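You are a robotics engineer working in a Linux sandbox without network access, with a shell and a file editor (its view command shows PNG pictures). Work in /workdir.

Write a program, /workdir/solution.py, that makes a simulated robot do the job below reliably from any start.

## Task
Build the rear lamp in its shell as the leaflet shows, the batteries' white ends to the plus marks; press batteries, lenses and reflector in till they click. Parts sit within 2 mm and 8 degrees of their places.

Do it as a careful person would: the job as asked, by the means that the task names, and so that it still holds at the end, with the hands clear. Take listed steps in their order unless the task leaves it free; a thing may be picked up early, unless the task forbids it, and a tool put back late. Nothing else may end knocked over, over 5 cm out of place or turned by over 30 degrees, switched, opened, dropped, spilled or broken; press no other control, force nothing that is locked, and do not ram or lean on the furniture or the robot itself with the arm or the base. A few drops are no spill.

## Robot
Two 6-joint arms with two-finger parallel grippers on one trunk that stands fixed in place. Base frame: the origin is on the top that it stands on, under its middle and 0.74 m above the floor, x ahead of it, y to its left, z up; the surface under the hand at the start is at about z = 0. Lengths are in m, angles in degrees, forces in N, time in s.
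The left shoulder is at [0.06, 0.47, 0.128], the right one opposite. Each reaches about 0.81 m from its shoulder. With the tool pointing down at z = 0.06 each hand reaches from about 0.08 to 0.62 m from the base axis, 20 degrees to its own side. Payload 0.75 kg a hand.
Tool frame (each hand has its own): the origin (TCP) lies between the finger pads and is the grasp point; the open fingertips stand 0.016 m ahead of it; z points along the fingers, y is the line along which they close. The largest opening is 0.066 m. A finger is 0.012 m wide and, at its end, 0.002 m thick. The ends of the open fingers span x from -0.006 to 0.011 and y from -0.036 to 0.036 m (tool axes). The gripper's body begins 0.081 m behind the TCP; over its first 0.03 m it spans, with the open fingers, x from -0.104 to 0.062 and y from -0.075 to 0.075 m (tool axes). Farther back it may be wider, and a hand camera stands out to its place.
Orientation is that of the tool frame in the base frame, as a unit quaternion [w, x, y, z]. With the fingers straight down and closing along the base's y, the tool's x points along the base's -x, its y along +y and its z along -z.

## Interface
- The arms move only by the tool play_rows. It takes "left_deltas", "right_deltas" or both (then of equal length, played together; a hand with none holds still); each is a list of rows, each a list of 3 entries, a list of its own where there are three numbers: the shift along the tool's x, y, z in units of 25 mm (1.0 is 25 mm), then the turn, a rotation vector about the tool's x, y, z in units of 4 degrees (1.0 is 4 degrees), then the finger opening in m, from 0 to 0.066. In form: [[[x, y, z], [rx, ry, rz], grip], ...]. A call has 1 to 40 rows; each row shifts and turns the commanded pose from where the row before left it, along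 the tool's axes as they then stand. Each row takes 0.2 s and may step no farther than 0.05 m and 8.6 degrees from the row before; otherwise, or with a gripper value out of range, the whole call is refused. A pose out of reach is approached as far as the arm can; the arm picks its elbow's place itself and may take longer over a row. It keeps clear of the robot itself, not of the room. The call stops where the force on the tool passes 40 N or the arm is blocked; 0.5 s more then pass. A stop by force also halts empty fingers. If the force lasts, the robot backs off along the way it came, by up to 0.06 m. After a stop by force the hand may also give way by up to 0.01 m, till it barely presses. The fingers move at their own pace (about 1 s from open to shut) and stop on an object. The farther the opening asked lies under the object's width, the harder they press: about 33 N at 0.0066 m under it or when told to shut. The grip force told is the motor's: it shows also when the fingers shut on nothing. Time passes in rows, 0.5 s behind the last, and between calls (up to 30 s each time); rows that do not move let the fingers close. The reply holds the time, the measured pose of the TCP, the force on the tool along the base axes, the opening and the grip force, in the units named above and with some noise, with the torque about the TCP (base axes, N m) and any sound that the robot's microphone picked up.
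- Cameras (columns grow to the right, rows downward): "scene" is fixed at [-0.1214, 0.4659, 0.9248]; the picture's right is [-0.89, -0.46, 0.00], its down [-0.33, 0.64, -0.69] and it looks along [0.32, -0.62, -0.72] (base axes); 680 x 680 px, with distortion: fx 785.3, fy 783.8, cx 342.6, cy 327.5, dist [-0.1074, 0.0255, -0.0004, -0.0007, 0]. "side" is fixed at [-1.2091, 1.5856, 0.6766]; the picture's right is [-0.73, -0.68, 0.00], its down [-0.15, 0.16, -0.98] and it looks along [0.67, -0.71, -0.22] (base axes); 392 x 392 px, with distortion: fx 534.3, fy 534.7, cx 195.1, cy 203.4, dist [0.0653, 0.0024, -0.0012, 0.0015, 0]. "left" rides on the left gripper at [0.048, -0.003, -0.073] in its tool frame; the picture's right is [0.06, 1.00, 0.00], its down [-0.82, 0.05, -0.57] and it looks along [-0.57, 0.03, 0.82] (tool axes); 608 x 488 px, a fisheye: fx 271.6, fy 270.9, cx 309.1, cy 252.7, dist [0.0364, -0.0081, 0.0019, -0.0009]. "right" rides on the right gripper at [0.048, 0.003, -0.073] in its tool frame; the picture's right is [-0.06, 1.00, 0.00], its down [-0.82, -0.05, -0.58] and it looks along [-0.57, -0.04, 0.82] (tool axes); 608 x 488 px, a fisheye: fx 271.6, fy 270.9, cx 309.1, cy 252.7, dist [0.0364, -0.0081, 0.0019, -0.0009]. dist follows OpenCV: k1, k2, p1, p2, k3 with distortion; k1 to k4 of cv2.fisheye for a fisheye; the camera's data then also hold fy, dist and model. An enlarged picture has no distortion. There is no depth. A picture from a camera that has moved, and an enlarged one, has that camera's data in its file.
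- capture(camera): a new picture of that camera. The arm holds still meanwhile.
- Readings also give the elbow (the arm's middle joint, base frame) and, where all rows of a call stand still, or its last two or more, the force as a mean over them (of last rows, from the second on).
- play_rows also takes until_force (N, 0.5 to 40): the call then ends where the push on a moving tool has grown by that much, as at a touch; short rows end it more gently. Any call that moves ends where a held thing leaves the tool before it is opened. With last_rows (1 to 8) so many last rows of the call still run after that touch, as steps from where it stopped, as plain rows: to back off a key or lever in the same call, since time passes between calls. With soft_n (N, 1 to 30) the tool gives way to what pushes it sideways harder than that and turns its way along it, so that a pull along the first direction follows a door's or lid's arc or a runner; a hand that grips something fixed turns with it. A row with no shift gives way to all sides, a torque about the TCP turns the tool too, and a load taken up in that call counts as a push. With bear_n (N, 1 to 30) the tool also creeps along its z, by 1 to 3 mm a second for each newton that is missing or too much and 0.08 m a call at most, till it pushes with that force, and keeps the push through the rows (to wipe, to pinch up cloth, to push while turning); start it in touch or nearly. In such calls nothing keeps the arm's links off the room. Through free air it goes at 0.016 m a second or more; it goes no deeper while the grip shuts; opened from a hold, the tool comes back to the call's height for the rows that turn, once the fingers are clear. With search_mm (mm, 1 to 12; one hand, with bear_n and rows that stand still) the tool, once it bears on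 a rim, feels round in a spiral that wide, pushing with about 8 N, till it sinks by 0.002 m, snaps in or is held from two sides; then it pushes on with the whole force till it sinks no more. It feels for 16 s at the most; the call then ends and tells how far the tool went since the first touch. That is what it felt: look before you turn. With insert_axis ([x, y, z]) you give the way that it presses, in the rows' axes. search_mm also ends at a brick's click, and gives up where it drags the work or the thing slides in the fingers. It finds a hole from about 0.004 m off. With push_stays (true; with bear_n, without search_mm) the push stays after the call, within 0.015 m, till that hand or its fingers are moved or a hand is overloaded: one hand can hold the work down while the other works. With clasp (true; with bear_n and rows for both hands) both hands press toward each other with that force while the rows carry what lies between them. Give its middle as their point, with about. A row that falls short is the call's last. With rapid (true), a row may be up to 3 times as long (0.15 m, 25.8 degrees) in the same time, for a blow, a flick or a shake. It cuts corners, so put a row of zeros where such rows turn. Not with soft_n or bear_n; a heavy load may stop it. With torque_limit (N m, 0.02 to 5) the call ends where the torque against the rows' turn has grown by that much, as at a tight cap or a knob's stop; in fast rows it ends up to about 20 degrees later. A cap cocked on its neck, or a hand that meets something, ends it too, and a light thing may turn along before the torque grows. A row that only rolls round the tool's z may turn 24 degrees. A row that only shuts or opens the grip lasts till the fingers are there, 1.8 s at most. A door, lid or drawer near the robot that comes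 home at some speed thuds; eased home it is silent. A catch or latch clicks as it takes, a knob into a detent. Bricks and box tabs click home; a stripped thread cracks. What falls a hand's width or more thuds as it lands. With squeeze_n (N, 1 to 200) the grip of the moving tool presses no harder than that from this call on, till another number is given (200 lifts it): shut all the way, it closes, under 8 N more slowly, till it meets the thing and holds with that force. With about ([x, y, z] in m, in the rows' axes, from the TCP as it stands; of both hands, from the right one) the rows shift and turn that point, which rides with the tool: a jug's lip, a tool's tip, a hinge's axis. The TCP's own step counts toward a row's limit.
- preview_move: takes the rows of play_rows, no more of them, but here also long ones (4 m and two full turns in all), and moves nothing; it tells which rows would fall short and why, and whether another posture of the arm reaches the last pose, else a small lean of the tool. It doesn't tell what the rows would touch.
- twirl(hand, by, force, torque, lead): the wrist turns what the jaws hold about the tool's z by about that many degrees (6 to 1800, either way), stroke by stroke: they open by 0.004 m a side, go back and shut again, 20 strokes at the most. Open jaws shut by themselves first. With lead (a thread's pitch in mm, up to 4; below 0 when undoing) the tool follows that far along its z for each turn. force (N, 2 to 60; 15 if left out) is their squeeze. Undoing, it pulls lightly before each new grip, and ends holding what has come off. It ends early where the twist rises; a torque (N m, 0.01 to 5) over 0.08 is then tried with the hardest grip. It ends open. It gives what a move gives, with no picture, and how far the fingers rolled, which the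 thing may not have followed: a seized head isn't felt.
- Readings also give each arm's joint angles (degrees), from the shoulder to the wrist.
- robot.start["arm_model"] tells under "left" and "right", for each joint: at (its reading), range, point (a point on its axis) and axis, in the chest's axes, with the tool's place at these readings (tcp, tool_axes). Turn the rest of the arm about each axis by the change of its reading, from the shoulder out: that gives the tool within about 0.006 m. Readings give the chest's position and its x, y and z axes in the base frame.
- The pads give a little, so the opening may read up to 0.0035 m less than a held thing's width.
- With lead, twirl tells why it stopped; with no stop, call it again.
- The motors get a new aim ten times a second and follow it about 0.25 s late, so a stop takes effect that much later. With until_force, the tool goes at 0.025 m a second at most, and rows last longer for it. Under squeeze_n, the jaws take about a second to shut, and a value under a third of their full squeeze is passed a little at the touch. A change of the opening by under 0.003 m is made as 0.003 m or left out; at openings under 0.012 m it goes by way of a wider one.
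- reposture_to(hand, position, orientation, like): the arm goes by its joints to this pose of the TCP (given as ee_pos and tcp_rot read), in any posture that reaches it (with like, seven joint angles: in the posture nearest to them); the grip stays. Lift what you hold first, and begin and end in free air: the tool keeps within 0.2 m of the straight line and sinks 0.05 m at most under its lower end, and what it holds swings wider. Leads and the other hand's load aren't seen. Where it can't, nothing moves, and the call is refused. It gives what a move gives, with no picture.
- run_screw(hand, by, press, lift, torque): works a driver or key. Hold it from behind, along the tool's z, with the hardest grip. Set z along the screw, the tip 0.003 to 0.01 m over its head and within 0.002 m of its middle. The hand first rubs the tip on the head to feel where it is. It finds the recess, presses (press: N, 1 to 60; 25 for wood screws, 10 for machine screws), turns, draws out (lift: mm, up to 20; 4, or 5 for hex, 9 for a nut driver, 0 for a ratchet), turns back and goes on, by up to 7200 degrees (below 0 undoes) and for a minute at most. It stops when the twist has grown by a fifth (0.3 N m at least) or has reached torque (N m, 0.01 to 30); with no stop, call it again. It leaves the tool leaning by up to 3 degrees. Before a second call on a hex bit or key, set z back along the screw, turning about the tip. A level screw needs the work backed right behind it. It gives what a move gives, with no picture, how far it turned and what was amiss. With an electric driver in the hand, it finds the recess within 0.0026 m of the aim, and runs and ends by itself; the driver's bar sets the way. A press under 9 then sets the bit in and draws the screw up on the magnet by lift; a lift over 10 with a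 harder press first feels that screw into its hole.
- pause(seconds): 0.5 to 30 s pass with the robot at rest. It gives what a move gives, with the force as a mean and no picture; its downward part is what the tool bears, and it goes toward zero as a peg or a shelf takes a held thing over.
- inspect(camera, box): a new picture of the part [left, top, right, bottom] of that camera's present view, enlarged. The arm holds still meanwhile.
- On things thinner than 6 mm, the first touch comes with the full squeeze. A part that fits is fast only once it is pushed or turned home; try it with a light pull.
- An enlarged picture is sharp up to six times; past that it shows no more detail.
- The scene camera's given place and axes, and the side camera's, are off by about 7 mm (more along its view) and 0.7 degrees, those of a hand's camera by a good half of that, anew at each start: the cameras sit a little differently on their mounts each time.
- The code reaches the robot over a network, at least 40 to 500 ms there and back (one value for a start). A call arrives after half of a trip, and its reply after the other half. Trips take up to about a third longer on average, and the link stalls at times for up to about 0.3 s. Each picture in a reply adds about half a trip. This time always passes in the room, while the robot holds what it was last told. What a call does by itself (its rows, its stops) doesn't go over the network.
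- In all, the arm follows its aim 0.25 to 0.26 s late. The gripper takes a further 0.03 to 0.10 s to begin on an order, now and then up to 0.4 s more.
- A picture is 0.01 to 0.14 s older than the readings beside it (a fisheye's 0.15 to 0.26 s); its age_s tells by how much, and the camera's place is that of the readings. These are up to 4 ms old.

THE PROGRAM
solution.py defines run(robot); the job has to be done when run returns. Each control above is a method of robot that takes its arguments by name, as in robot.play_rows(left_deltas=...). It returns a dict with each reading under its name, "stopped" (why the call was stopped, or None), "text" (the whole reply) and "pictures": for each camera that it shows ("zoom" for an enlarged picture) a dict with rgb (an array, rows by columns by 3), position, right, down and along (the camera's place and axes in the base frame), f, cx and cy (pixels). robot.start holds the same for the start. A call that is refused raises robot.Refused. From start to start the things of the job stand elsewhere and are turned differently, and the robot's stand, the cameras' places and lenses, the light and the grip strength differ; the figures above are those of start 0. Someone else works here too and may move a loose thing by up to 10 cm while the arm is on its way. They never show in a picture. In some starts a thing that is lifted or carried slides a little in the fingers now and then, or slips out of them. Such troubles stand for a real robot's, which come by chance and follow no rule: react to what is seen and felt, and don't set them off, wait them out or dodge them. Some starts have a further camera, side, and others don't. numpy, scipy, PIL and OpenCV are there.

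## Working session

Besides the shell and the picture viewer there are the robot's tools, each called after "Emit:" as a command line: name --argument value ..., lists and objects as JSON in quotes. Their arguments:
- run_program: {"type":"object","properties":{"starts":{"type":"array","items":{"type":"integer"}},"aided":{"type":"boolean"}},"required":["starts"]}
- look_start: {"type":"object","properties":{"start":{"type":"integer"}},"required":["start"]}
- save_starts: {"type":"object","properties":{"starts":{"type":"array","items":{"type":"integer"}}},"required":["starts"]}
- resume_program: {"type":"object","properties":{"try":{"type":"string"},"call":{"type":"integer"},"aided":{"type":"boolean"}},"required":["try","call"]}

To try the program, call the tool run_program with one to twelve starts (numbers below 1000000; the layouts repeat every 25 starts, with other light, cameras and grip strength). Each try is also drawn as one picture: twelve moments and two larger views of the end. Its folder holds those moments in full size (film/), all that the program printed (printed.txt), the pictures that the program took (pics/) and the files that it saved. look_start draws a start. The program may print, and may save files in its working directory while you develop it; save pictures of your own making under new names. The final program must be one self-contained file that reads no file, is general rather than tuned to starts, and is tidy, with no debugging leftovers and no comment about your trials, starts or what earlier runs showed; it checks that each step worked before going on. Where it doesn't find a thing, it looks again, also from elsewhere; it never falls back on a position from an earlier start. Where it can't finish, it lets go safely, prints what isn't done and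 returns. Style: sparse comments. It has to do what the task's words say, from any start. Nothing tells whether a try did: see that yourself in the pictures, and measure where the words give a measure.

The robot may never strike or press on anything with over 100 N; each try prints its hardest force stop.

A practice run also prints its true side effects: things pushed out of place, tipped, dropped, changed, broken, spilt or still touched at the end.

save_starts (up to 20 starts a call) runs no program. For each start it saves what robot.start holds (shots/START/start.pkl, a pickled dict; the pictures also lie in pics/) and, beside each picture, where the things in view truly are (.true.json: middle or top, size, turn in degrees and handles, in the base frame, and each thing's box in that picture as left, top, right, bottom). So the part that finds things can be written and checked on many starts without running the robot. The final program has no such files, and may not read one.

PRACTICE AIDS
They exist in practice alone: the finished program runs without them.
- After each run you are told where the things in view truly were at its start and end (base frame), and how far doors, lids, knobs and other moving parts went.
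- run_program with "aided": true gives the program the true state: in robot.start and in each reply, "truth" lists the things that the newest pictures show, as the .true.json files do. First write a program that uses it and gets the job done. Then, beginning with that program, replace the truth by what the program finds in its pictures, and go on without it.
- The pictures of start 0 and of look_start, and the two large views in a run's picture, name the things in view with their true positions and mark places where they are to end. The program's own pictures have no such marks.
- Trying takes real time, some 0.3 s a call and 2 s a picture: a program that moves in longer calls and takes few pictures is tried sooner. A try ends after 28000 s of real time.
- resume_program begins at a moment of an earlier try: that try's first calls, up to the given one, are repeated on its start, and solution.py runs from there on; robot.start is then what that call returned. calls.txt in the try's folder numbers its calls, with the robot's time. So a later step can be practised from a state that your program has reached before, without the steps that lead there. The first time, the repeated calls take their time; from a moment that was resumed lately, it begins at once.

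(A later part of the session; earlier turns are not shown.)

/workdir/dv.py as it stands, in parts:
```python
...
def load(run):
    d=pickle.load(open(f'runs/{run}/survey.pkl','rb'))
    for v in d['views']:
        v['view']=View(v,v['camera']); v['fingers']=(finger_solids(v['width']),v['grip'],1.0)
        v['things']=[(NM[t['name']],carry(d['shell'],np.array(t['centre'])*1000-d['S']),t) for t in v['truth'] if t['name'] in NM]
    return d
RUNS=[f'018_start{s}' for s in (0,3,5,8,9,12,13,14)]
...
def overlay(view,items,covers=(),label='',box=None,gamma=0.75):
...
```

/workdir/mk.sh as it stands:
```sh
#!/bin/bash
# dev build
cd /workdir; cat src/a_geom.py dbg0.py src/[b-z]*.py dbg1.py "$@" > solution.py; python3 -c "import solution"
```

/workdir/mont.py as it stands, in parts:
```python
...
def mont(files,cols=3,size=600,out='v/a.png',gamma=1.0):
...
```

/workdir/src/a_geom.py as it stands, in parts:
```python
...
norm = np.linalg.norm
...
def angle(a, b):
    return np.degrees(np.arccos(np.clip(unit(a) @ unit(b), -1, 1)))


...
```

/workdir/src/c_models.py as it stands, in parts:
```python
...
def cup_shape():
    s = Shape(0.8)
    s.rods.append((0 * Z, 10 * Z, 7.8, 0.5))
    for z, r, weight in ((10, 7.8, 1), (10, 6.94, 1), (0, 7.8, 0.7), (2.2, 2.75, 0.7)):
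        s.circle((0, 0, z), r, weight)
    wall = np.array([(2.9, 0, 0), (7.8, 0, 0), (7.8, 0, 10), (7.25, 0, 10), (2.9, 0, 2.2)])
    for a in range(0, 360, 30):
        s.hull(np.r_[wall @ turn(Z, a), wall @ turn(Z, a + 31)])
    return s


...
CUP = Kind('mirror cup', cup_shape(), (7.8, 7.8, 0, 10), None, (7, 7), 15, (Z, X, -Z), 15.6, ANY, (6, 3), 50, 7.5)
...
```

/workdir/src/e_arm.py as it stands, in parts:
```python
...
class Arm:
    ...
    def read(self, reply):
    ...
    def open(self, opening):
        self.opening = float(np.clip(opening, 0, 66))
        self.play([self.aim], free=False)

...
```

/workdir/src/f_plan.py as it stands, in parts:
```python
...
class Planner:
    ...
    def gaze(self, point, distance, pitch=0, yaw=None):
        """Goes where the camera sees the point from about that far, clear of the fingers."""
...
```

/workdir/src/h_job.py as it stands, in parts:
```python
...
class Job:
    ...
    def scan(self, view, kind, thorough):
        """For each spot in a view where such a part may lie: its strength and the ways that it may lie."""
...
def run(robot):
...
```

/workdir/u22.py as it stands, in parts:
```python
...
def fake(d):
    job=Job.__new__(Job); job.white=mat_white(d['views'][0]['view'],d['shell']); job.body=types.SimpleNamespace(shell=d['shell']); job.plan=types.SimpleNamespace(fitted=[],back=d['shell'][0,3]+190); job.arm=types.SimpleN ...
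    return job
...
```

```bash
        found = sheet.peaks(response, yaw, 0.3, wide + 4, 4)
    else:
        response, yaw = sheet.match([(abs(slopes(sheet)), patch_stencil(long, wide))], long + 9, [0])
        found = sheet.peaks(np.maximum(rings(sheet), response * thorough), yaw, 0.25, 8, 6)
    return [(strength * fitness(sheet, kind, place), place, yaw) for strength, place, yaw in found]


def fitness(sheet, kind, place):
    """The lens has a hole and the reflector has none; a cup stands on bare ground, unlike a wheel's hub."""
    distance = np.where(sheet.seen, norm(sheet.points - place, axis=2), np.inf)
    if kind.colour == 'red':
        hole = ramp(rings(sheet)[distance < 10].max(), 0.35, 0.6)
        return max(hole if kind is LENS else 1 - hole, 0.2)
    near, far = (sheet.level[abs(distance - r) < 3].mean(1) for r in (14.5, 30))
    if kind is CUP and len(near) and len(far):
        return max(ramp(np.median(near) - np.median(far), -0.3, -0.14), 0.2)
    return 1.0


'''+s[b:]
a=s.index('def recognise')
s=s[:a]+'''def recognise(view, kind, spot, ground, covers, thorough):
    """The different ways that a part may lie at a spot, the best first."""
    eye, (_, place, yaw), found = view.camera[:3, 3], spot, []
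    for k, up in enumerate(kind.rests if thorough else kind.rests[:1]):
        rolled = kind.round and k == 1
        for more in range(0, 360, 30) if rolled else (0,) if kind.fold <= 180 and up[2] else (0, 180):
            T = resting(kind, up, np.r_[place[:2], ground], yaw + more)
            middle = carry(T, kind.middle)
            T = shifted(T, (eye + (place - eye) * (middle[2] - eye[2]) / (place[2] - eye[2]) - middle) + 5.5 * T[:3, 2] * (kind is BATTERY))
            doubts = lying_doubt(kind, T, 4 if kind.long else 2.5, 4 if kind.long else 7, 12 if rolled else 4)
            T, score = fit(kind.shape, view, T, doubts, covers, 4000)
            T, score = fit(kind.shape, view, T, doubts / 3, covers, 600)
            found.append(Part(kind, T, score - 0.06 * (k > 0)))
    ways = []
    for part in by_merit(found):
        if all(angle(part.T[:3, 2], way.T[:3, 2]) > 40 or kind is BOARD for way in ways):
            ways.append(part)
    return ways


def by_merit(parts):
    return sorted(parts, key=lambda part: -part.merit)


def sift(found):
    """The likeliest few of each kind, each once. What lies within a larger part is likely a piece of that."""
    kept = []
    for kind in KINDS:
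        larger, same = [p for p in kept if p.merit > 0.4 and p.kind.colour != kind.colour or p.kind is BOARD and p.merit > 0.4], []
        for part in (p for p in found if p.kind is kind):
            part.merit *= 0.3 if any(p.distance(part.middle) < 2 for p in larger) else 1
        for part in by_merit(p for p in found if p.kind is kind and p.merit > 0.08):
            if len(same) < 6 and all(p.distance(part.middle) > 2 for p in same):
                same.append(part)
        kept += same
    return kept


def free_spots(view, shell, white, room):
    """Bare places on the mat with that much room all round, the roomiest first."""
    sheet = Sheet(view, shell[2, 3], white)
    r, g, b = np.moveaxis(sheet.level, 2, 0)
    bare = sheet.seen & (abs(slopes(sheet)) < 0.5) & (abs(r - b) < 0.2) & (g > np.percentile(g[sheet.seen], 90) - 0.7)
    gap = ndimage.distance_transform_edt(bare)
    return [place for _, place, _ in sheet.peaks(gap, gap, room, 25, 1)]
'''
s=s.replace("""        larger, same = [p for p in kept if p.merit > 0.4 and p.kind.colour != kind.colour or p.kind is BOARD and p.merit > 0.4], []""","""        larger, same = [p for p in kept if p.merit > 0.4 and not kind.long], []""")
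open('src/g_find.py','w').write(s)
EOF
cat > src/h_job.py <<'EOF'


# ---------------------------------------------------------------- the job

class Job:
    def __init__(self, robot):
        self.robot, self.arm = robot, Arm(robot)
        self.body, self.plan = self.arm.body, Planner(self.arm)
        self.part = self.held = self.shell = self.white = None
        self.delivered = False
        self.left = [kind for kind, _ in STEPS]

    # ---- the shell

    def overview(self, point, yaw=None):
        self.arm.opening = 66
        self.plan.gaze(point, 290, -5, yaw)
        return self.arm.look(around(point, 135) * (1, 1, 0) + point[2] * Z)

    def sweep(self, wide):
        """Views of the whole bench; a wide sweep takes in more of it, and from other sides."""
        for point in np.r_[SURVEY + (25, -35), OUTSKIRTS] if wide else SURVEY:
            try:
                yield self.overview(np.r_[point, 2], -120 if wide else None)
            except Unreachable:
                pass

    def find_shell(self):
        for view in chain(self.sweep(False), self.sweep(True)):
            guess = spot_shell(view)
            if guess is not None:
                T, score = fit(SHELL, view, guess, doubt((4, 4, 12, 3, 3, 3)), [self.arm.fingers()], 6000)
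                note('  first', score, apart(T, guess))  #D
                if score > 0.4:
                    T = facing(view, T)
                    self.white = mat_white(view, T)
                    self.body.first_shell = pose(T[:3, 3] * (1, 1, 0) + 4 * Z, turn(Z, heading(T[:3, 0])))
                    self.body.learn(self.arm.q, inv(view.camera) @ T)
                    return
        raise Trouble('the shell is not to be found')

    def covers(self):
        """What may hide edges in the shell."""
        parts = [(p.kind.shape, self.shell @ inv(self.body.shell) @ p.T, 0.3) for p in self.plan.fitted]
        if self.part:
            parts.append((self.part.kind.shape, self.arm.grip @ self.held, 1.0))
        return parts + [self.arm.fingers()]

    def see_shell(self, spread=2.5):
        """Measures the shell from where the camera is now."""
        view = self.arm.look(carry(self.body.shell, [(42 * x, 81 * y, 5) for x, y in CORNERS]))
        self.shell = self.body.shell
        for wide in (spread, 3 * spread):
            T, score = fit(SHELL, view, self.body.shell, doubt(wide * np.repeat([1, 0.4], 3)), self.covers(), 3000)
            note('  shell', score, untwist(inv(self.body.shell) @ T))  #D
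            if score > 0.5:
                self.shell = T
                return view
        raise Trouble('the shell is not to be seen')

    def calibrate(self):
        """Learns the arm's true geometry from views of the shell, and where the fingers are in the picture."""
        arm, body = self.arm, self.body
        for yaw, pitch in (0, 10), (0, -15), (-60, 20), (-100, 0), (50, 25), (90, -15), (140, 10), (190, 0):
            try:
                self.plan.gaze(body.shell[:3, 3], 170, pitch, yaw)
                view = self.see_shell(7 if len(body.views) < 4 else 3)
                body.learn(arm.q, inv(view.camera) @ self.shell)
            except Trouble:
                continue
        if len(body.views) < 5:
            raise Trouble('the shell is not to be measured')
        self.plan.fixed = [Box(body.shell, (x - a, y - b, 0), (x + a, y + b, top), 2) for x, y, a, b, top in STANDS]
        for place in (-110, 0, 90), (0, -140, 110), (0, 140, 110):
            self.plan.go(pose(carry(body.shell, place), hand_down(0)))
            view = arm.look(around(arm.grip[:3, 3] - 15 * arm.grip[:3, 2], 45))
            T, score = fit(finger_edges(arm.width), view, arm.grip, doubt((4, 4, 4, 0.5, 0.5, 0.5)), tries=4000)
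            note('fingers', score, untwist(inv(arm.grip) @ T))  #D
            if score > 0.5:
                body.fingers = inv(view.camera) @ T
                return
        raise Trouble('the fingers are not to be seen')

    # ---- loose parts

    def scan(self, view, kind, thorough):
        """For each spot in a view where such a part may lie: its strength and the ways that it may lie."""
        shell = self.body.shell
        sheet = Sheet(view, shell[2, 3] - 2 + kind.level, self.white)
        for part in self.plan.fitted:
            sheet.blank(carry(part.T, part.kind.corners))
        if not thorough:
            sheet.blank(carry(shell, list(product((-30, 30), (-69, 69), (0, RIM)))))
        return [(spot[0], recognise(view, kind, spot, shell[2, 3] - 2, [self.arm.fingers()], thorough))
                for spot in spots(sheet, kind, thorough) if spot[1][0] < self.plan.back - 20 * kind.long]

    def survey(self, missing=None):
        """Looks over the bench for the parts that are left, and thoroughly for a missing kind."""
        found = []
        for view in self.sweep(missing is not None):
            for kind in set(self.left):
                found += [Part(kind, ways[0].T, strength * ways[0].merit) for strength, ways in self.scan(view, kind, kind is missing)]
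        self.plan.loose = sift(found)
        for p in self.plan.loose: note('  saw', p.kind.name, p.middle, p.merit)  #D

    def close_up(self, part, yaw=None):
        self.arm.opening = 66
        self.plan.gaze(part.middle, 160 if part.kind.long else 135, 0, yaw)
        return self.arm.look(around(part.middle, max(part.high.max() + 8, 25)))

    def examine(self, guess):
        """Looks closely for a part, from several sides while it is unclear how it lies. None if it isn't there."""
        kind = guess.kind
        found = [ways for strength, ways in self.scan(self.close_up(guess), kind, True)
                 if strength > 0.25 and ways[0].merit > 0.46 and norm((ways[0].middle - guess.middle)[:2]) < 20]
        if not found:
            note('  none at', guess.middle)  #D
            return None
        ways, yaw = max(found, key=lambda ways: ways[0].merit), heading(-self.arm.grip[:3, 0])
        for more in 60, -60, 130, -130:
            note('  ways', [(round(float(w.merit), 2), w.T[:3, 2].round(1).tolist()) for w in ways[:3]])  #D
            ways = [way for way in ways if way.merit > ways[0].merit - 0.11]
            if len(ways) == 1:
                break
            view = self.close_up(ways[0], yaw + more)
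            for way in ways:
                way.T, score = fit(kind.shape, view, way.T, lying_doubt(kind, way.T, 1.5, 2, 2), [self.arm.fingers()], 3000)
                way.merit += score
            ways = by_merit(ways)
        return ways[0]

    def find(self, kind):
        plan = self.plan
        for search in range(4):
            if search:
                self.survey(kind if search > 1 else None)
            for guess in by_merit(p for p in plan.loose if p.kind is kind and (p.merit > 0.2 or search > 1)):
                plan.loose.remove(guess)
                part = self.examine(guess)
                if part:
                    plan.loose = [p for p in plan.loose if part.distance(p.middle) > 2] + [part]
                    return part
        raise Lost(f'the {kind.name} is not to be found')

    # ---- handling

    def see_held(self, covers=()):
        """Measures how the part sits in the fingers."""
        kind, grip = self.part.kind, self.arm.grip
        view = self.arm.look(carry(grip @ self.held, kind.middle + 1.3 * (kind.corners - kind.middle)))
        least, best = 0.42, None
        for wide in (1, 3, 8):
            spread = (1.2 * wide, 0.3, 1.2 * wide, 0.7, 2.5 * wide, 0.7)
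            T, score = fit(kind.shape, view, grip @ self.held, doubt(spread, inv(self.held)), [self.arm.fingers(), *covers], 1500 * wide)
            note('  held', score, apart(inv(grip) @ T, self.held))  #D
            if score > least:
                least, best = score + 0.04, T
        if best is None:
            raise Trouble(f'the {kind.name} is not to be seen in the fingers')
        self.held = inv(grip) @ best

    def descend(self, G):
        """Brings the open fingers down round a part."""
        arm = self.arm
        arm.follow(arm.line(shifted(G, 11 * Z)), 6)
        arm.settle(shifted(G, 10 * Z), 1.2)
        arm.follow(arm.line(shifted(G, 0.8 * Z)), 3)
        for _ in range(6):
            miss = apart(G, arm.grip)
            note('  at', miss, arm.force)  #D
            if abs(miss[:3] * (1, 1, 1.3)).max() < 1 or arm.force[2] > 8:
                break
            arm.nudge(G)
        if arm.grip[2, 3] - G[2, 3] > 2:
            for tip in carry(arm.grip, finger_corners(arm.width, 0).mean(1)):
                self.plan.fixed.append(Box(pose(tip), (-2, -2, -6), (2, 2, 0), 3))
            raise Trouble('something is in the way of the fingers')

    def take(self, part, hold, gap=7):
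        arm, kind = self.arm, part.kind
        arm.opening = kind.width + 14
        self.plan.go(shifted(part.T @ hold, 28 * Z))
        view = arm.look(carry(part.T, kind.middle + 1.2 * (kind.corners - kind.middle)) + around(0 * Z, 6))
        T, score = fit(kind.shape, view, part.T, lying_doubt(kind, part.T, 2, 2, 2), [arm.fingers()], 3000)
        note('  over', score, apart(T, part.T))  #D
        if score < 0.45:
            raise Trouble(f'the {kind.name} has gone')
        part.T, arm.opening = T, kind.width + gap
        self.descend(T @ hold)
        arm.open(0)
        note('  width', arm.width, arm.reply['right_finger_force'], apart(T @ hold, arm.grip))  #D
        if not -4 < arm.width - kind.width < 1.5:
            raise Trouble(f'the fingers missed the {kind.name}')
        self.plan.loose = [p for p in self.plan.loose if p is not part]
        self.part, self.held = part, inv(arm.grip) @ T
        self.held = pose(R=swing(self.held[:3, :3] @ hold[:3, 1], Y)) @ self.held
        self.held[1, 3] = 0
        arm.follow(arm.line(shifted(arm.grip, 25 * Z)), 8)
        self.see_held()

    def lower(self, goal, end, push):
        """Leads the grip down to that height over the goal, pushing no harder than that. Gives the height reached."""
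        arm, patience, snaps = self.arm, 3 if push < 10 else 0, self.arm.snaps
        for _ in range(25):
            height, firm = apart(arm.grip, goal)[2], arm.force[2] > push
            note('    low', height, apart(arm.grip, goal)[[0, 1, 3, 4, 5]], arm.force)  #D
            patience -= firm
            if height < end + 0.4 or patience < 0 or arm.snaps > snaps:
                break
            arm.nudge(shifted(goal, Z * (height if firm else max(height - 2.5, end - 1))), 1.0, free=False)
        return height

    def let_go(self):
        arm, kind = self.arm, self.part.kind
        arm.relax()
        self.part = None
        arm.open(kind.width + kind.gap)
        out = arm.grip @ pose(-7 * Z)
        arm.follow(arm.line(out), 3)
        arm.opening += 8
        arm.follow(arm.line(shifted(out, 16 * Z)), 6)

    def put_down(self, T):
        part = self.part
        self.delivered = False
        self.plan.go(shifted(T, 12 * Z) @ inv(self.held))
        with suppress(Trouble):
            self.see_held()
        self.lower(T @ inv(self.held), -1, 7)
        part.T, part.merit = self.arm.grip @ self.held, 5
        self.plan.loose.append(part)
        self.let_go()

    def restage(self, part, goal, direct=np.inf, gap=7):
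        """Lays a part down where and how it can be taken for its goal, if that beats the direct way."""
        shell, room = self.body.shell, norm(part.high - part.low) / 2 + 12
        places = [spot for side in ((-70, 0, 0), (0, -130, 0), (30, 130, 0))
                  for spot in free_spots(self.overview(carry(shell, side)), shell, self.white, min(room, 45))]
        before, after, hold, T = self.plan.best_stage(part, goal, places)
        note('  restage', before, after, np.array(places).round().tolist())  #D
        if before + 1.5 < direct and after + 0.5 < direct:
            self.take(part, hold, gap)
            self.put_down(T)
            return True
        if np.isinf(direct):
            raise Trouble(f'the {part.kind.name} is out of reach')

    def recover(self):
        """Frees the hand after a step went wrong. What it still holds goes back to where it lay."""
        arm = self.arm
        for last in False, False, True:
            with suppress(Trouble):
                arm.relax()
                if self.part and arm.width > self.part.kind.width - 6 and not last:
                    self.put_down(self.part.T)
                    return
                self.part = None
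                arm.open(arm.width + 4)
                arm.follow(arm.line(shifted(arm.grip, Z * max(40 - arm.grip[2, 3], 5))), 6)
                return

    # ---- fitting

    def engaged(self, seat):
        """Whether the held part is on its way in, not caught on a rim and turned in the fingers."""
        kind = self.part.kind
        self.see_held([(SHELL, self.shell, 0.2)])
        off = carry(self.arm.grip @ self.held, kind.corners) - carry(self.shell @ seat, kind.corners)
        note('  engaged', np.ptp(off, axis=0), off.mean(0))  #D
        return np.ptp(off, axis=0).max() < 3.4

    def insert(self, seat):
        arm, kind = self.arm, self.part.kind
        self.plan.go(shifted(self.body.shell @ seat, (kind.entry + 14) * Z) @ inv(self.held))
        self.delivered, arm.snaps = True, 0
        for attempt, bias in enumerate([(0, 0), (0, 0), (0, 0), (0.7, 0), (-0.7, 0), (0, 0.9), (0, -0.9)]):
            self.see_shell()
            self.see_held()
            goal = self.shell @ shifted(seat, (*bias, 0)) @ inv(self.held)
            if np.isinf(self.plan.costs(goal)[1]):
                raise Trouble(f'the {kind.name} has turned in the fingers')
            if attempt == 0 or norm(apart(arm.grip, goal)[:2]) > 5:
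                arm.settle(shifted(goal, (kind.entry + 7) * Z), 1.5)
                continue
            for _ in range(4):
                self.lower(goal, kind.entry + 1, 7)
                if norm(apart(arm.grip, goal)[:2]) < 0.9:
                    break
                arm.settle(shifted(goal, (kind.entry + 5) * Z), 1.0, 2)
            height = self.lower(goal, max(kind.release, 1), 7)
            if arm.snaps or height < max(kind.entry - 3.5, kind.release + 0.5) and self.engaged(seat):
                break
            arm.relax()
            arm.follow(arm.line(shifted(goal, (kind.entry + 6) * Z)), 3)
        else:
            raise Trouble(f'the {kind.name} does not go in')
        if not arm.snaps:
            goal = shifted(arm.grip, -Z * apart(arm.grip, goal)[2])
            self.lower(goal, *((-4, 28) if kind.release < 0 else (kind.release, 6.9)))
        self.let_go()

    def see_fitted(self, kind, seat, yaw=0):
        """The part at or near its seat, or None."""
        self.arm.opening = 66
        self.plan.gaze(carry(self.body.shell, seat[:3, 3]), 150, 15, yaw)
        view = self.see_shell()
        if not kind.long:
            view = self.arm.look(around(carry(self.shell @ seat, kind.middle), kind.high.max() + 8))
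        least, best = 0.45, None
        for wide in (1, 4):
            doubts = lying_doubt(kind, self.shell @ seat, 1.2 * wide, (1 if kind.long else 3) * wide, 2 * wide)
            T, score = fit(kind.shape, view, self.shell @ seat, doubts, self.covers() + [(SHELL, self.shell, 0.2)], 1500 * wide)
            note('  fitted', score, apart(inv(self.shell) @ T, seat))  #D
            if score > least:
                least, best = score + 0.06, Part(kind, self.body.shell @ inv(self.shell) @ T, score, room=2)
        return best

    def seated(self, part, seat, height):
        """Whether a part lies square over its seat, and no higher than that."""
        if part is None:
            return False
        T, kind = inv(self.body.shell) @ part.T, part.kind
        off = carry(T, kind.middle) - carry(seat, kind.middle)
        askew = angle(T[:3, 2], seat[:3, 2]) if kind.round else norm(apart(T, seat)[3:])
        return norm(off[:2]) < 1.8 and off[2] < height and askew < (4 if kind.long else 9)

    def press(self, part, push):
        arm, (opening, yaw) = self.arm, part.kind.press
        top = carry(part.T, part.kind.corners)[:, 2].max()
        G = pose((*part.middle[:2], top), self.body.shell[:3, :3] @ hand_down(yaw))
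        arm.opening = opening
        self.plan.go(shifted(G, 10 * Z))
        arm.settle(shifted(G, 8 * Z), 1.5, 3)
        self.lower(G, -10, push)
        arm.relax()
        arm.follow(arm.line(shifted(arm.grip, 15 * Z)), 5)

    def bring(self, kind, seat):
        """Finds a part, takes it and sets it in its seat."""
        goal = self.body.shell @ seat
        for staged in range(3):
            part = self.find(kind)
            cost, hold, spin = self.plan.best_hold(part, goal, kind.lean)
            note(kind.name, part.middle, 'cost', cost, 'tilt', hold is not None and angle((part.T @ hold)[:3, 2], -Z))  #D
            if cost < 5.5 or staged and cost < 7 or not self.restage(part, goal, cost):
                self.take(part, hold)
                self.insert(seat @ spin)
                return
        raise Trouble(f'the {kind.name} cannot be taken the right way')

    def secure(self, kind, seat):
        """Checks the part in its seat and presses it till it clicks. One that sits wrongly is taken out again."""
        arm, part = self.arm, self.see_fitted(kind, seat)
        for push in 28, 34:
            if kind.press and not arm.snaps and self.seated(part, seat, 5):
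                self.press(part, push)
                part = self.see_fitted(kind, seat)
        if kind.press and arm.snaps:
            return Part(kind, self.body.shell @ seat, room=2)
        for yaw in 70, -70, None:
            if not kind.press and self.seated(part, seat, 2):
                return part
            if yaw:
                part = self.see_fitted(kind, seat, yaw)
        self.delivered = False
        if part:
            self.restage(part, self.body.shell @ seat, gap=kind.gap + 1)
        raise Trouble(f'the {kind.name} did not seat')

    def install(self, kind, seat):
        self.delivered, self.arm.snaps = False, 0
        for tries_left in range(7, -1, -1):
            try:
                if not self.delivered:
                    self.bring(kind, seat)
                self.plan.fitted.append(self.secure(kind, seat))
                return
            except Trouble as trouble:
                note('TROUBLE', trouble)  #D
                self.recover()
                if not tries_left or isinstance(trouble, Lost):
                    raise

    def build(self):
        park_left(self.robot)
        self.find_shell()
        self.calibrate()
        self.survey()
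        for kind, seat in STEPS:
            if kind in (CUP, BUTTON):
                board = inv(self.body.shell) @ self.plan.fitted[0].T
                seat = pose(np.r_[carry(board, seat[:3, 3])[:2], BOARD_SEAT[2, 3] + seat[2, 3]])
            self.install(kind, seat)
            self.left.remove(kind)

    def withdraw(self):
        self.arm.opening = 66
        self.plan.go(pose(np.r_[MIDDLE - (0, 120), 200], hand_down(0)))


def run(robot):
    job = Job(robot)
    try:
        job.build()
        print('The rear lamp is built.')
    except (Trouble, robot.Refused) as trouble:
        print(f'Stopped: {trouble}. Not fitted: {", ".join(kind.name for kind in job.left)}.')
        job.recover()
    with suppress(Trouble):
        job.withdraw()
    finish(job)  #D
EOF
python3 - <<'EOF'
s=open('/workdir/src/c_models.py').read()
s+='''
BOARD_SEAT = pose((POCKET, 0, 7.6), turn(Z, 90))
# Seats in the shell's frame, but those of the cups and the button in the board's.
STEPS = [(BOARD, BOARD_SEAT), *((CUP, pose((side * LED, 0, 1.6))) for side in (-1, 1)), (BUTTON, pose((0, 0, 8.5))),
         *((BATTERY, pose((-POCKET, side * 24.5, 11.5), turn(X, 90))) for side in (-1, 1)),
         (LENS, pose((POCKET, 0, 2.7), turn(Z, 90))), (REFLECTOR, pose((-POCKET, 0, 2.7), turn(Z, 90))),
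         *((SIDE, pose((0, side * 61.6, 13.6))) for side in (-1, 1))]
'''
open('/workdir/src/c_models.py','w').write(s)
s=open('/workdir/src/a_geom.py').read()
s=s.replace("from dataclasses import dataclass\nfrom itertools import product","from contextlib import suppress\nfrom dataclasses import dataclass\nfrom itertools import chain, product")
s=s.replace("(130, 190)]\n","(130, 190)]\nOUTSKIRTS = MIDDLE + [(40, -320), (-190, 60), (-70, 310), (90, 300)]\n")
open('/workdir/src/a_geom.py','w').write(s)
s=open('/workdir/src/e_arm.py').read()
s=s.replace('''    """A step did not work."""
''','''    """A step did not work."""


class Unreachable(Trouble):
    """The arm cannot get there."""


class Lost(Trouble):
    """A part is nowhere to be seen."""
''')
s=s.replace("raise Trouble('out of reach')","raise Unreachable('out of reach')")
s=s.replace("        self.heard = ''\n","        self.snaps = 0\n").replace("self.heard += reply.get('text', '')","self.snaps += 'snap' in reply.get('text', '')")
s=s.replace("self.take(","self.read(").replace("def take(","def read(")
open('/workdir/src/e_arm.py','w').write(s)
s=open('/workdir/src/f_plan.py').read()
s=s.replace("raise Trouble('out of reach')","raise Unreachable('out of reach')").replace("raise Trouble('nowhere","raise Unreachable('nowhere")
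open('/workdir/src/f_plan.py','w').write(s)
s=open('/workdir/src/d_kin.py').read()
s=s.replace("self.chain, self.given_mount, self.mount = chain, mount, mount","self.chain, self.given_mount, self.mount = joints, mount, mount").replace("def __init__(self, chain, mount)","def __init__(self, joints, mount)")
open('/workdir/src/d_kin.py','w').write(s)
EOF
cat >> dbg1.py <<'EOF'
def finish(job):
    np.save('kin.npy', KIN)
    note('END', job.arm.reply['time_s'])
    if job.body.shell is not None:
        job.plan.gaze(job.body.shell[:3, 3], 200, 15, 0); job.see_shell()
EOF
./mk.sh
cat > u22.py <<'EOF'
from dv import *
from multiprocessing import Pool
import types
def fake(d):
    job=Job.__new__(Job); job.white=mat_white(d['views'][0]['view'],d['shell']); job.body=types.SimpleNamespace(shell=d['shell']); job.plan=types.SimpleNamespace(fitted=[],back=d['shell'][0,3]+190); job.arm=types.SimpleNamespace()
    return job
def one(run):
    d=load(run); job=fake(d); found=[]; out=[]
    for v in d['views']:
        job.arm.fingers=lambda:v['fingers']
        if v['tag']=='survey':
            th=v['things']
            for k in KINDS: found+=[Part(k,w[0].T,s*w[0].merit) for s,w in job.scan(v['view'],k,False)]
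        elif v['tag'][0]!='side lens':
            k=NM[v['tag'][0]]; r=[(s,w) for s,w in job.scan(v['view'],k,True) if norm((w[0].middle-v['tag'][1])[:2])<20]
            if not r: out.append((k.name,'close',run[9:],'NONE')); continue
            s,w=max(r,key=lambda x:x[1][0].merit)
            out.append((k.name,'close',run[9:],round(float(s),2),round(float(w[0].merit),2),round(float(w[0].merit-w[1].merit),2) if len(w)>1 else None,int(angle(w[0].T[:3,2],Z)),v['tag'][2]['tilt'],round(float(norm((w[0].middle-v['tag'][1])[:2])),1)))
    L=sift(found)
    for k in KINDS:
        out.append((k.name,'survey',run[9:],' '.join(f"{p.merit:.2f}"+('*' if any(kk is k and norm((P-p.middle)[:2])<8 for kk,P,t in th) else '') for p in L if p.kind is k)))
    return out
if __name__=='__main__':
    R=[x for r in Pool(2).map(one,RUNS) for x in r]
    for k in KINDS:
        print(k.name,' | '.join(x[3] for x in R if x[:2]==(k.name,'survey')))
        print('   ',[x[2:] for x in R if x[:2]==(k.name,'close')])
EOF
time python3 u22.py
```

```text
lamp lens 0.68* 0.11 | 0.61* 0.12 | 0.68* 0.10 | 0.63* 0.10 | 0.44* 0.12 | 0.55* 0.10 | 0.72* 0.12 | 0.68* 0.12
    [('0', 0.86, 0.62, None, 1, 0, 0.5), ('3', 0.91, 0.67, None, 1, 1, 0.9), ('5', 0.9, 0.71, None, 0, 0, 0.3), ('8', 0.91, 0.72, None, 0, 0, 0.5), ('9', 0.89, 0.76, None, 3, 0, 1.9), ('12', 0.68, 0.67, None, 0, 0, 1.0), ('13', 0.93, 0.76, None, 1, 0, 0.8), ('14', 0.93, 0.7, None, 3, 0, 1.2)]
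reflector 0.63* 0.45 0.25 0.14 0.08 | 0.68* 0.60 0.26 0.17 | 0.51* 0.28 0.16 0.15 0.12 | 0.57* 0.55 0.45 | 0.61* 0.33 0.27 0.18 0.16 | 0.53* 0.24 0.20 0.16 0.10 | 0.68* 0.26 0.17 0.17 | 0.66* 0.49 0.26 0.15
    [('0', 0.95, 0.71, None, 2, 0, 0.6), ('3', 0.91, 0.75, None, 0, 0, 1.1), ('5', 0.97, 0.65, None, 4, 3, 1.0), ('8', 0.61, 0.75, None, 0, 0, 0.3), ('9', 0.97, 0.64, None, 4, 2, 2.0), ('12', 0.94, 0.62, None, 6, 5, 0.9), ('13', 0.96, 0.79, None, 0, 0, 2.2), ('14', 0.89, 0.68, None, 0, 0, 0.9)]
circuit board 0.51* 0.09 | 0.57* 0.10 | 0.60* | 0.52* | 0.61* | 0.29* | 0.54* 0.13 0.10 0.09 | 0.48*
    [('0', 0.69, 0.7, 0.16, 9, 11, 0.4), ('3', 0.67, 0.81, 0.17, 1, 0, 1.0), ('5', 0.57, 0.74, 0.18, 0, 0, 0.2), ('8', 0.66, 0.77, 0.18, 0, 0, 0.2), ('9', 0.78, 0.75, 0.14, 6, 7, 0.7), ('12', 0.67, 0.7, 0.17, 1, 0, 0.8), ('13', 0.52, 0.74, 0.18, 3, 4, 0.8), ('14', 0.6, 0.75, 0.17, 1, 0, 0.3)]
side lens 0.56* 0.53* | 0.64* 0.45* | 0.71* 0.39* | 0.65* 0.39* | 0.74* 0.68* | 0.56* 0.55* | 0.67* 0.66* | 0.60* 0.60*
    []
battery 0.72* 0.69* 0.51* 0.12 0.11 0.10 | 0.85* 0.80* 0.13 0.12 0.10 | 0.74* 0.73* 0.11 0.11 | 0.78* 0.76* 0.37 0.10 | 0.77* 0.71* 0.51 0.12 | 0.77* 0.68* 0.32 | 0.86* 0.78* 0.29 0.16 0.11 0.11 | 0.78* 0.77* 0.18 0.11 0.09
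    [('0', 'NONE'), ('0', 0.93, 0.59, 0.12, 87, 0, 1.0), ('3', 0.99, 0.76, 0.18, 89, 0, 0.6), ('3', 0.97, 0.76, 0.15, 87, 0, 0.3), ('5', 0.95, 0.6, 0.08, 89, 0, 0.8), ('5', 0.94, 0.66, 0.15, 87, 0, 0.6), ('8', 0.95, 0.61, 0.08, 89, 0, 0.9), ('8', 0.97, 0.73, 0.16, 87, 0, 0.7), ('9', 0.97, 0.68, 0.18, 88, 0, 0.2), ('9', 0.94, 0.65, 0.17, 88, 0, 0.8), ('12', 0.96, 0.56, 0.17, 87, 0, 0.2), ('12', 0.95, 0.76, 0.15, 87, 0, 0.5), ('13', 0.98, 0.77, 0.18, 89, 0, 0.8), ('13', 0.95, 0.63, 0.19, 88, 0, 0.6), ('14', 0.95, 0.77, 0.18, 87, 0, 0.2), ('14', 0.94, 0.58, 0.2, 87, 0, 0.7)]
button 0.65* | 0.46* 0.10 | 0.66* | 0.64* | 0.63* | 0.72* | 0.74* | 0.67*
    [('0', 0.99, 0.78, 0.22, 0, 0, 1.1), ('3', 1.0, 0.62, 0.19, 89, 90, 1.7), ('5', 0.99, 0.74, 0.18, 0, 0, 0.2), ('8', 0.99, 0.69, 0.11, 0, 0, 0.5), ('9', 0.99, 0.82, 0.24, 0, 0, 1.5), ('12', 0.99, 0.77, 0.19, 0, 0, 0.3), ('13', 1.0, 0.85, 0.23, 0, 0, 0.5), ('14', 0.99, 0.8, 0.22, 0, 0, 0.6)]
mirror cup 0.37* 0.28* 0.22 0.19 0.17 0.16 | 0.45* 0.21* 0.16 0.14 0.13 0.13 | 0.44* 0.37* 0.21 0.21 0.15 0.14 | 0.54* 0.43* 0.19 0.17 0.16 0.14 | 0.61* 0.43* 0.18 0.17 0.15 0.13 | 0.46* 0.37* 0.27 0.23 0.19 0.17 | 0.46* 0.42* 0.17 0.15 0.12 0.12 | 0.46* 0.35* 0.20 0.19 0.17 0.14
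    [('0', 0.73, 0.71, 0.05, 4, 0, 1.4), ('0', 0.85, 0.57, 0.07, 174, 0, 0.9), ('3', 0.71, 0.78, 0.12, 0, 0, 2.2), ('3', 0.56, 0.74, 0.11, 0, 0, 1.1), ('5', 0.69, 0.71, 0.07, 0, 0, 0.8), ('8', 0.51, 0.57, 0.01, 0, 0, 0.4), ('8', 0.71, 0.8, 0.11, 0, 0, 0.6), ('9', 0.68, 0.83, 0.18, 0, 0, 0.6), ('9', 0.56, 0.78, 0.12, 0, 0, 2.1), ('12', 0.72, 0.75, 0.16, 4, 0, 1.1), ('12', 0.67, 0.8, 0.17, 0, 0, 0.7), ('13', 0.64, 0.74, 0.07, 4, 0, 1.0), ('13', 0.78, 0.86, 0.21, 0, 0, 0.6), ('14', 0.64, 0.52, 0.06, 3, 19, 1.6), ('14', 0.67, 0.75, 0.12, 4, 0, 0.6)]
real	1m48.928s
user	3m32.235s
sys	0m1.884s
```

```bash
cd /workdir; cat > u23.py <<'EOF'
from u22 import *
def one(run):
    d=load(run); job=fake(d); out=[]
    for v in d['views']:
        job.arm.fingers=lambda:v['fingers']
        if v['tag']!='survey' and v['tag'][0]=='mirror cup':
            k=CUP; r=[(s,w) for s,w in job.scan(v['view'],k,True) if norm((w[0].middle-v['tag'][1])[:2])<20]
            s,w=max(r,key=lambda x:x[1][0].merit)
            up=[p for p in w if p.T[2,2]>0.8][0]
            out.append(overlay(v['view'],[(k.shape,up.T)],[v['fingers']],f'{run[9:]} '+' '.join(f'{p.merit:.2f}/{angle(p.T[:3,2],Z):.0f}' for p in w[:3]),1.5))
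    return out
mont([x for r in Pool(2).map(one,RUNS) for x in r],5,400)
EOF
python3 u23.py
```

```text
(no output)
```

View /workdir/v/a.png

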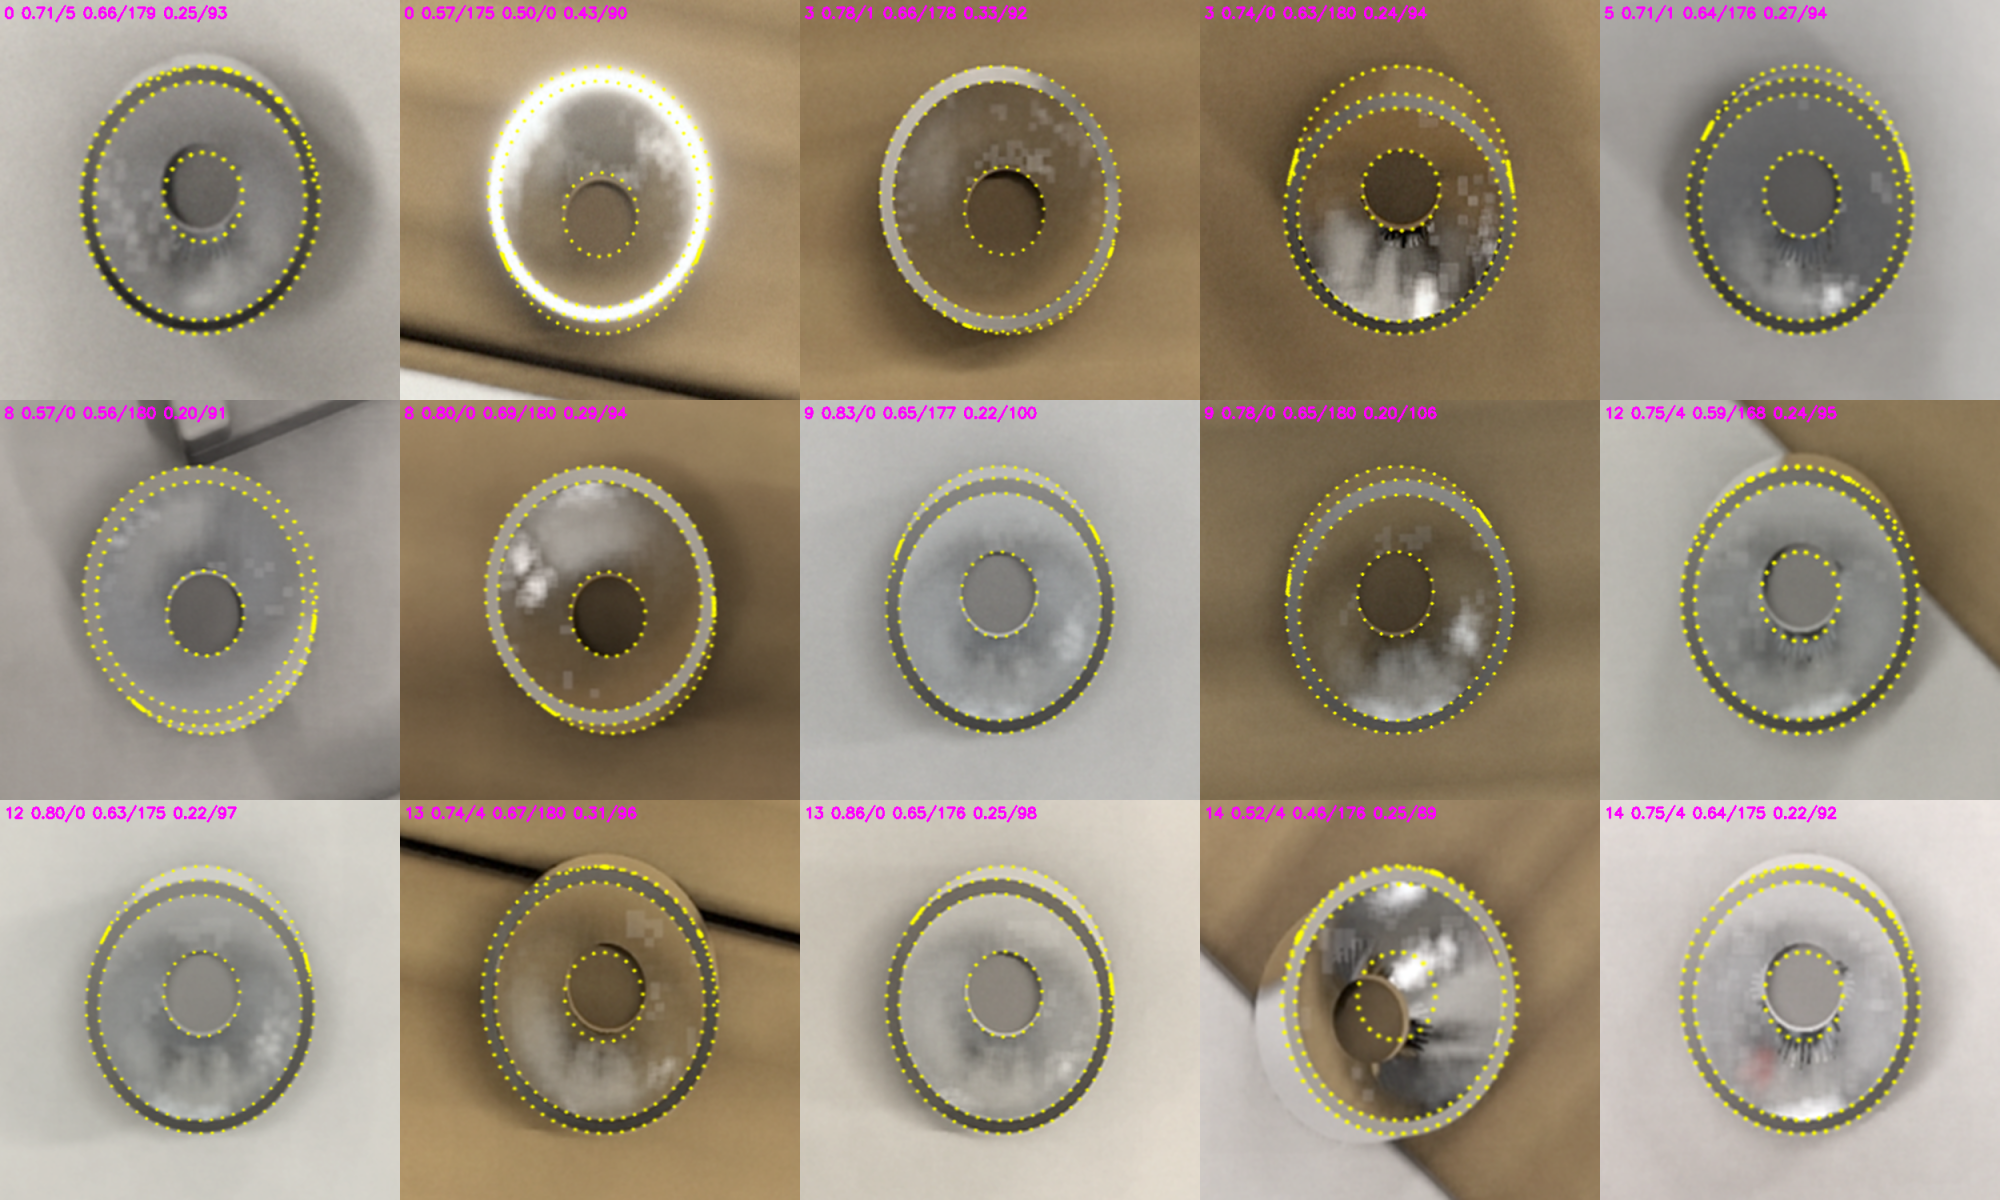

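```bash
cd /workdir; python3 - <<'EOF'
s=open('src/c_models.py').read()
s=s.replace("(0, 7.8, 0.7), (2.2, 2.75, 0.7)):","(0, 7.8, 0.35), (2.2, 2.75, 1.8), (0, 2.75, 0.3)):")
open('src/c_models.py','w').write(s)
s=open('src/g_find.py').read()
s=s.replace("4 if kind.long else 7, 12 if rolled else 4)","5 if kind.long else 9, 12 if rolled else 4)").replace("score - 0.06 * (k > 0)","score - 0.07 * k")
open('src/g_find.py','w').write(s)
s=open('src/h_job.py').read()
s=s.replace("self.plan.gaze(part.middle, 160 if part.kind.long else 135, 0, yaw)","self.plan.gaze(part.middle, 160 if part.kind.long else 135, 0 if yaw is None else 10, yaw)")
open('src/h_job.py','w').write(s)
EOF
./mk.sh; python3 u23.py
```

```text
(no output)
```

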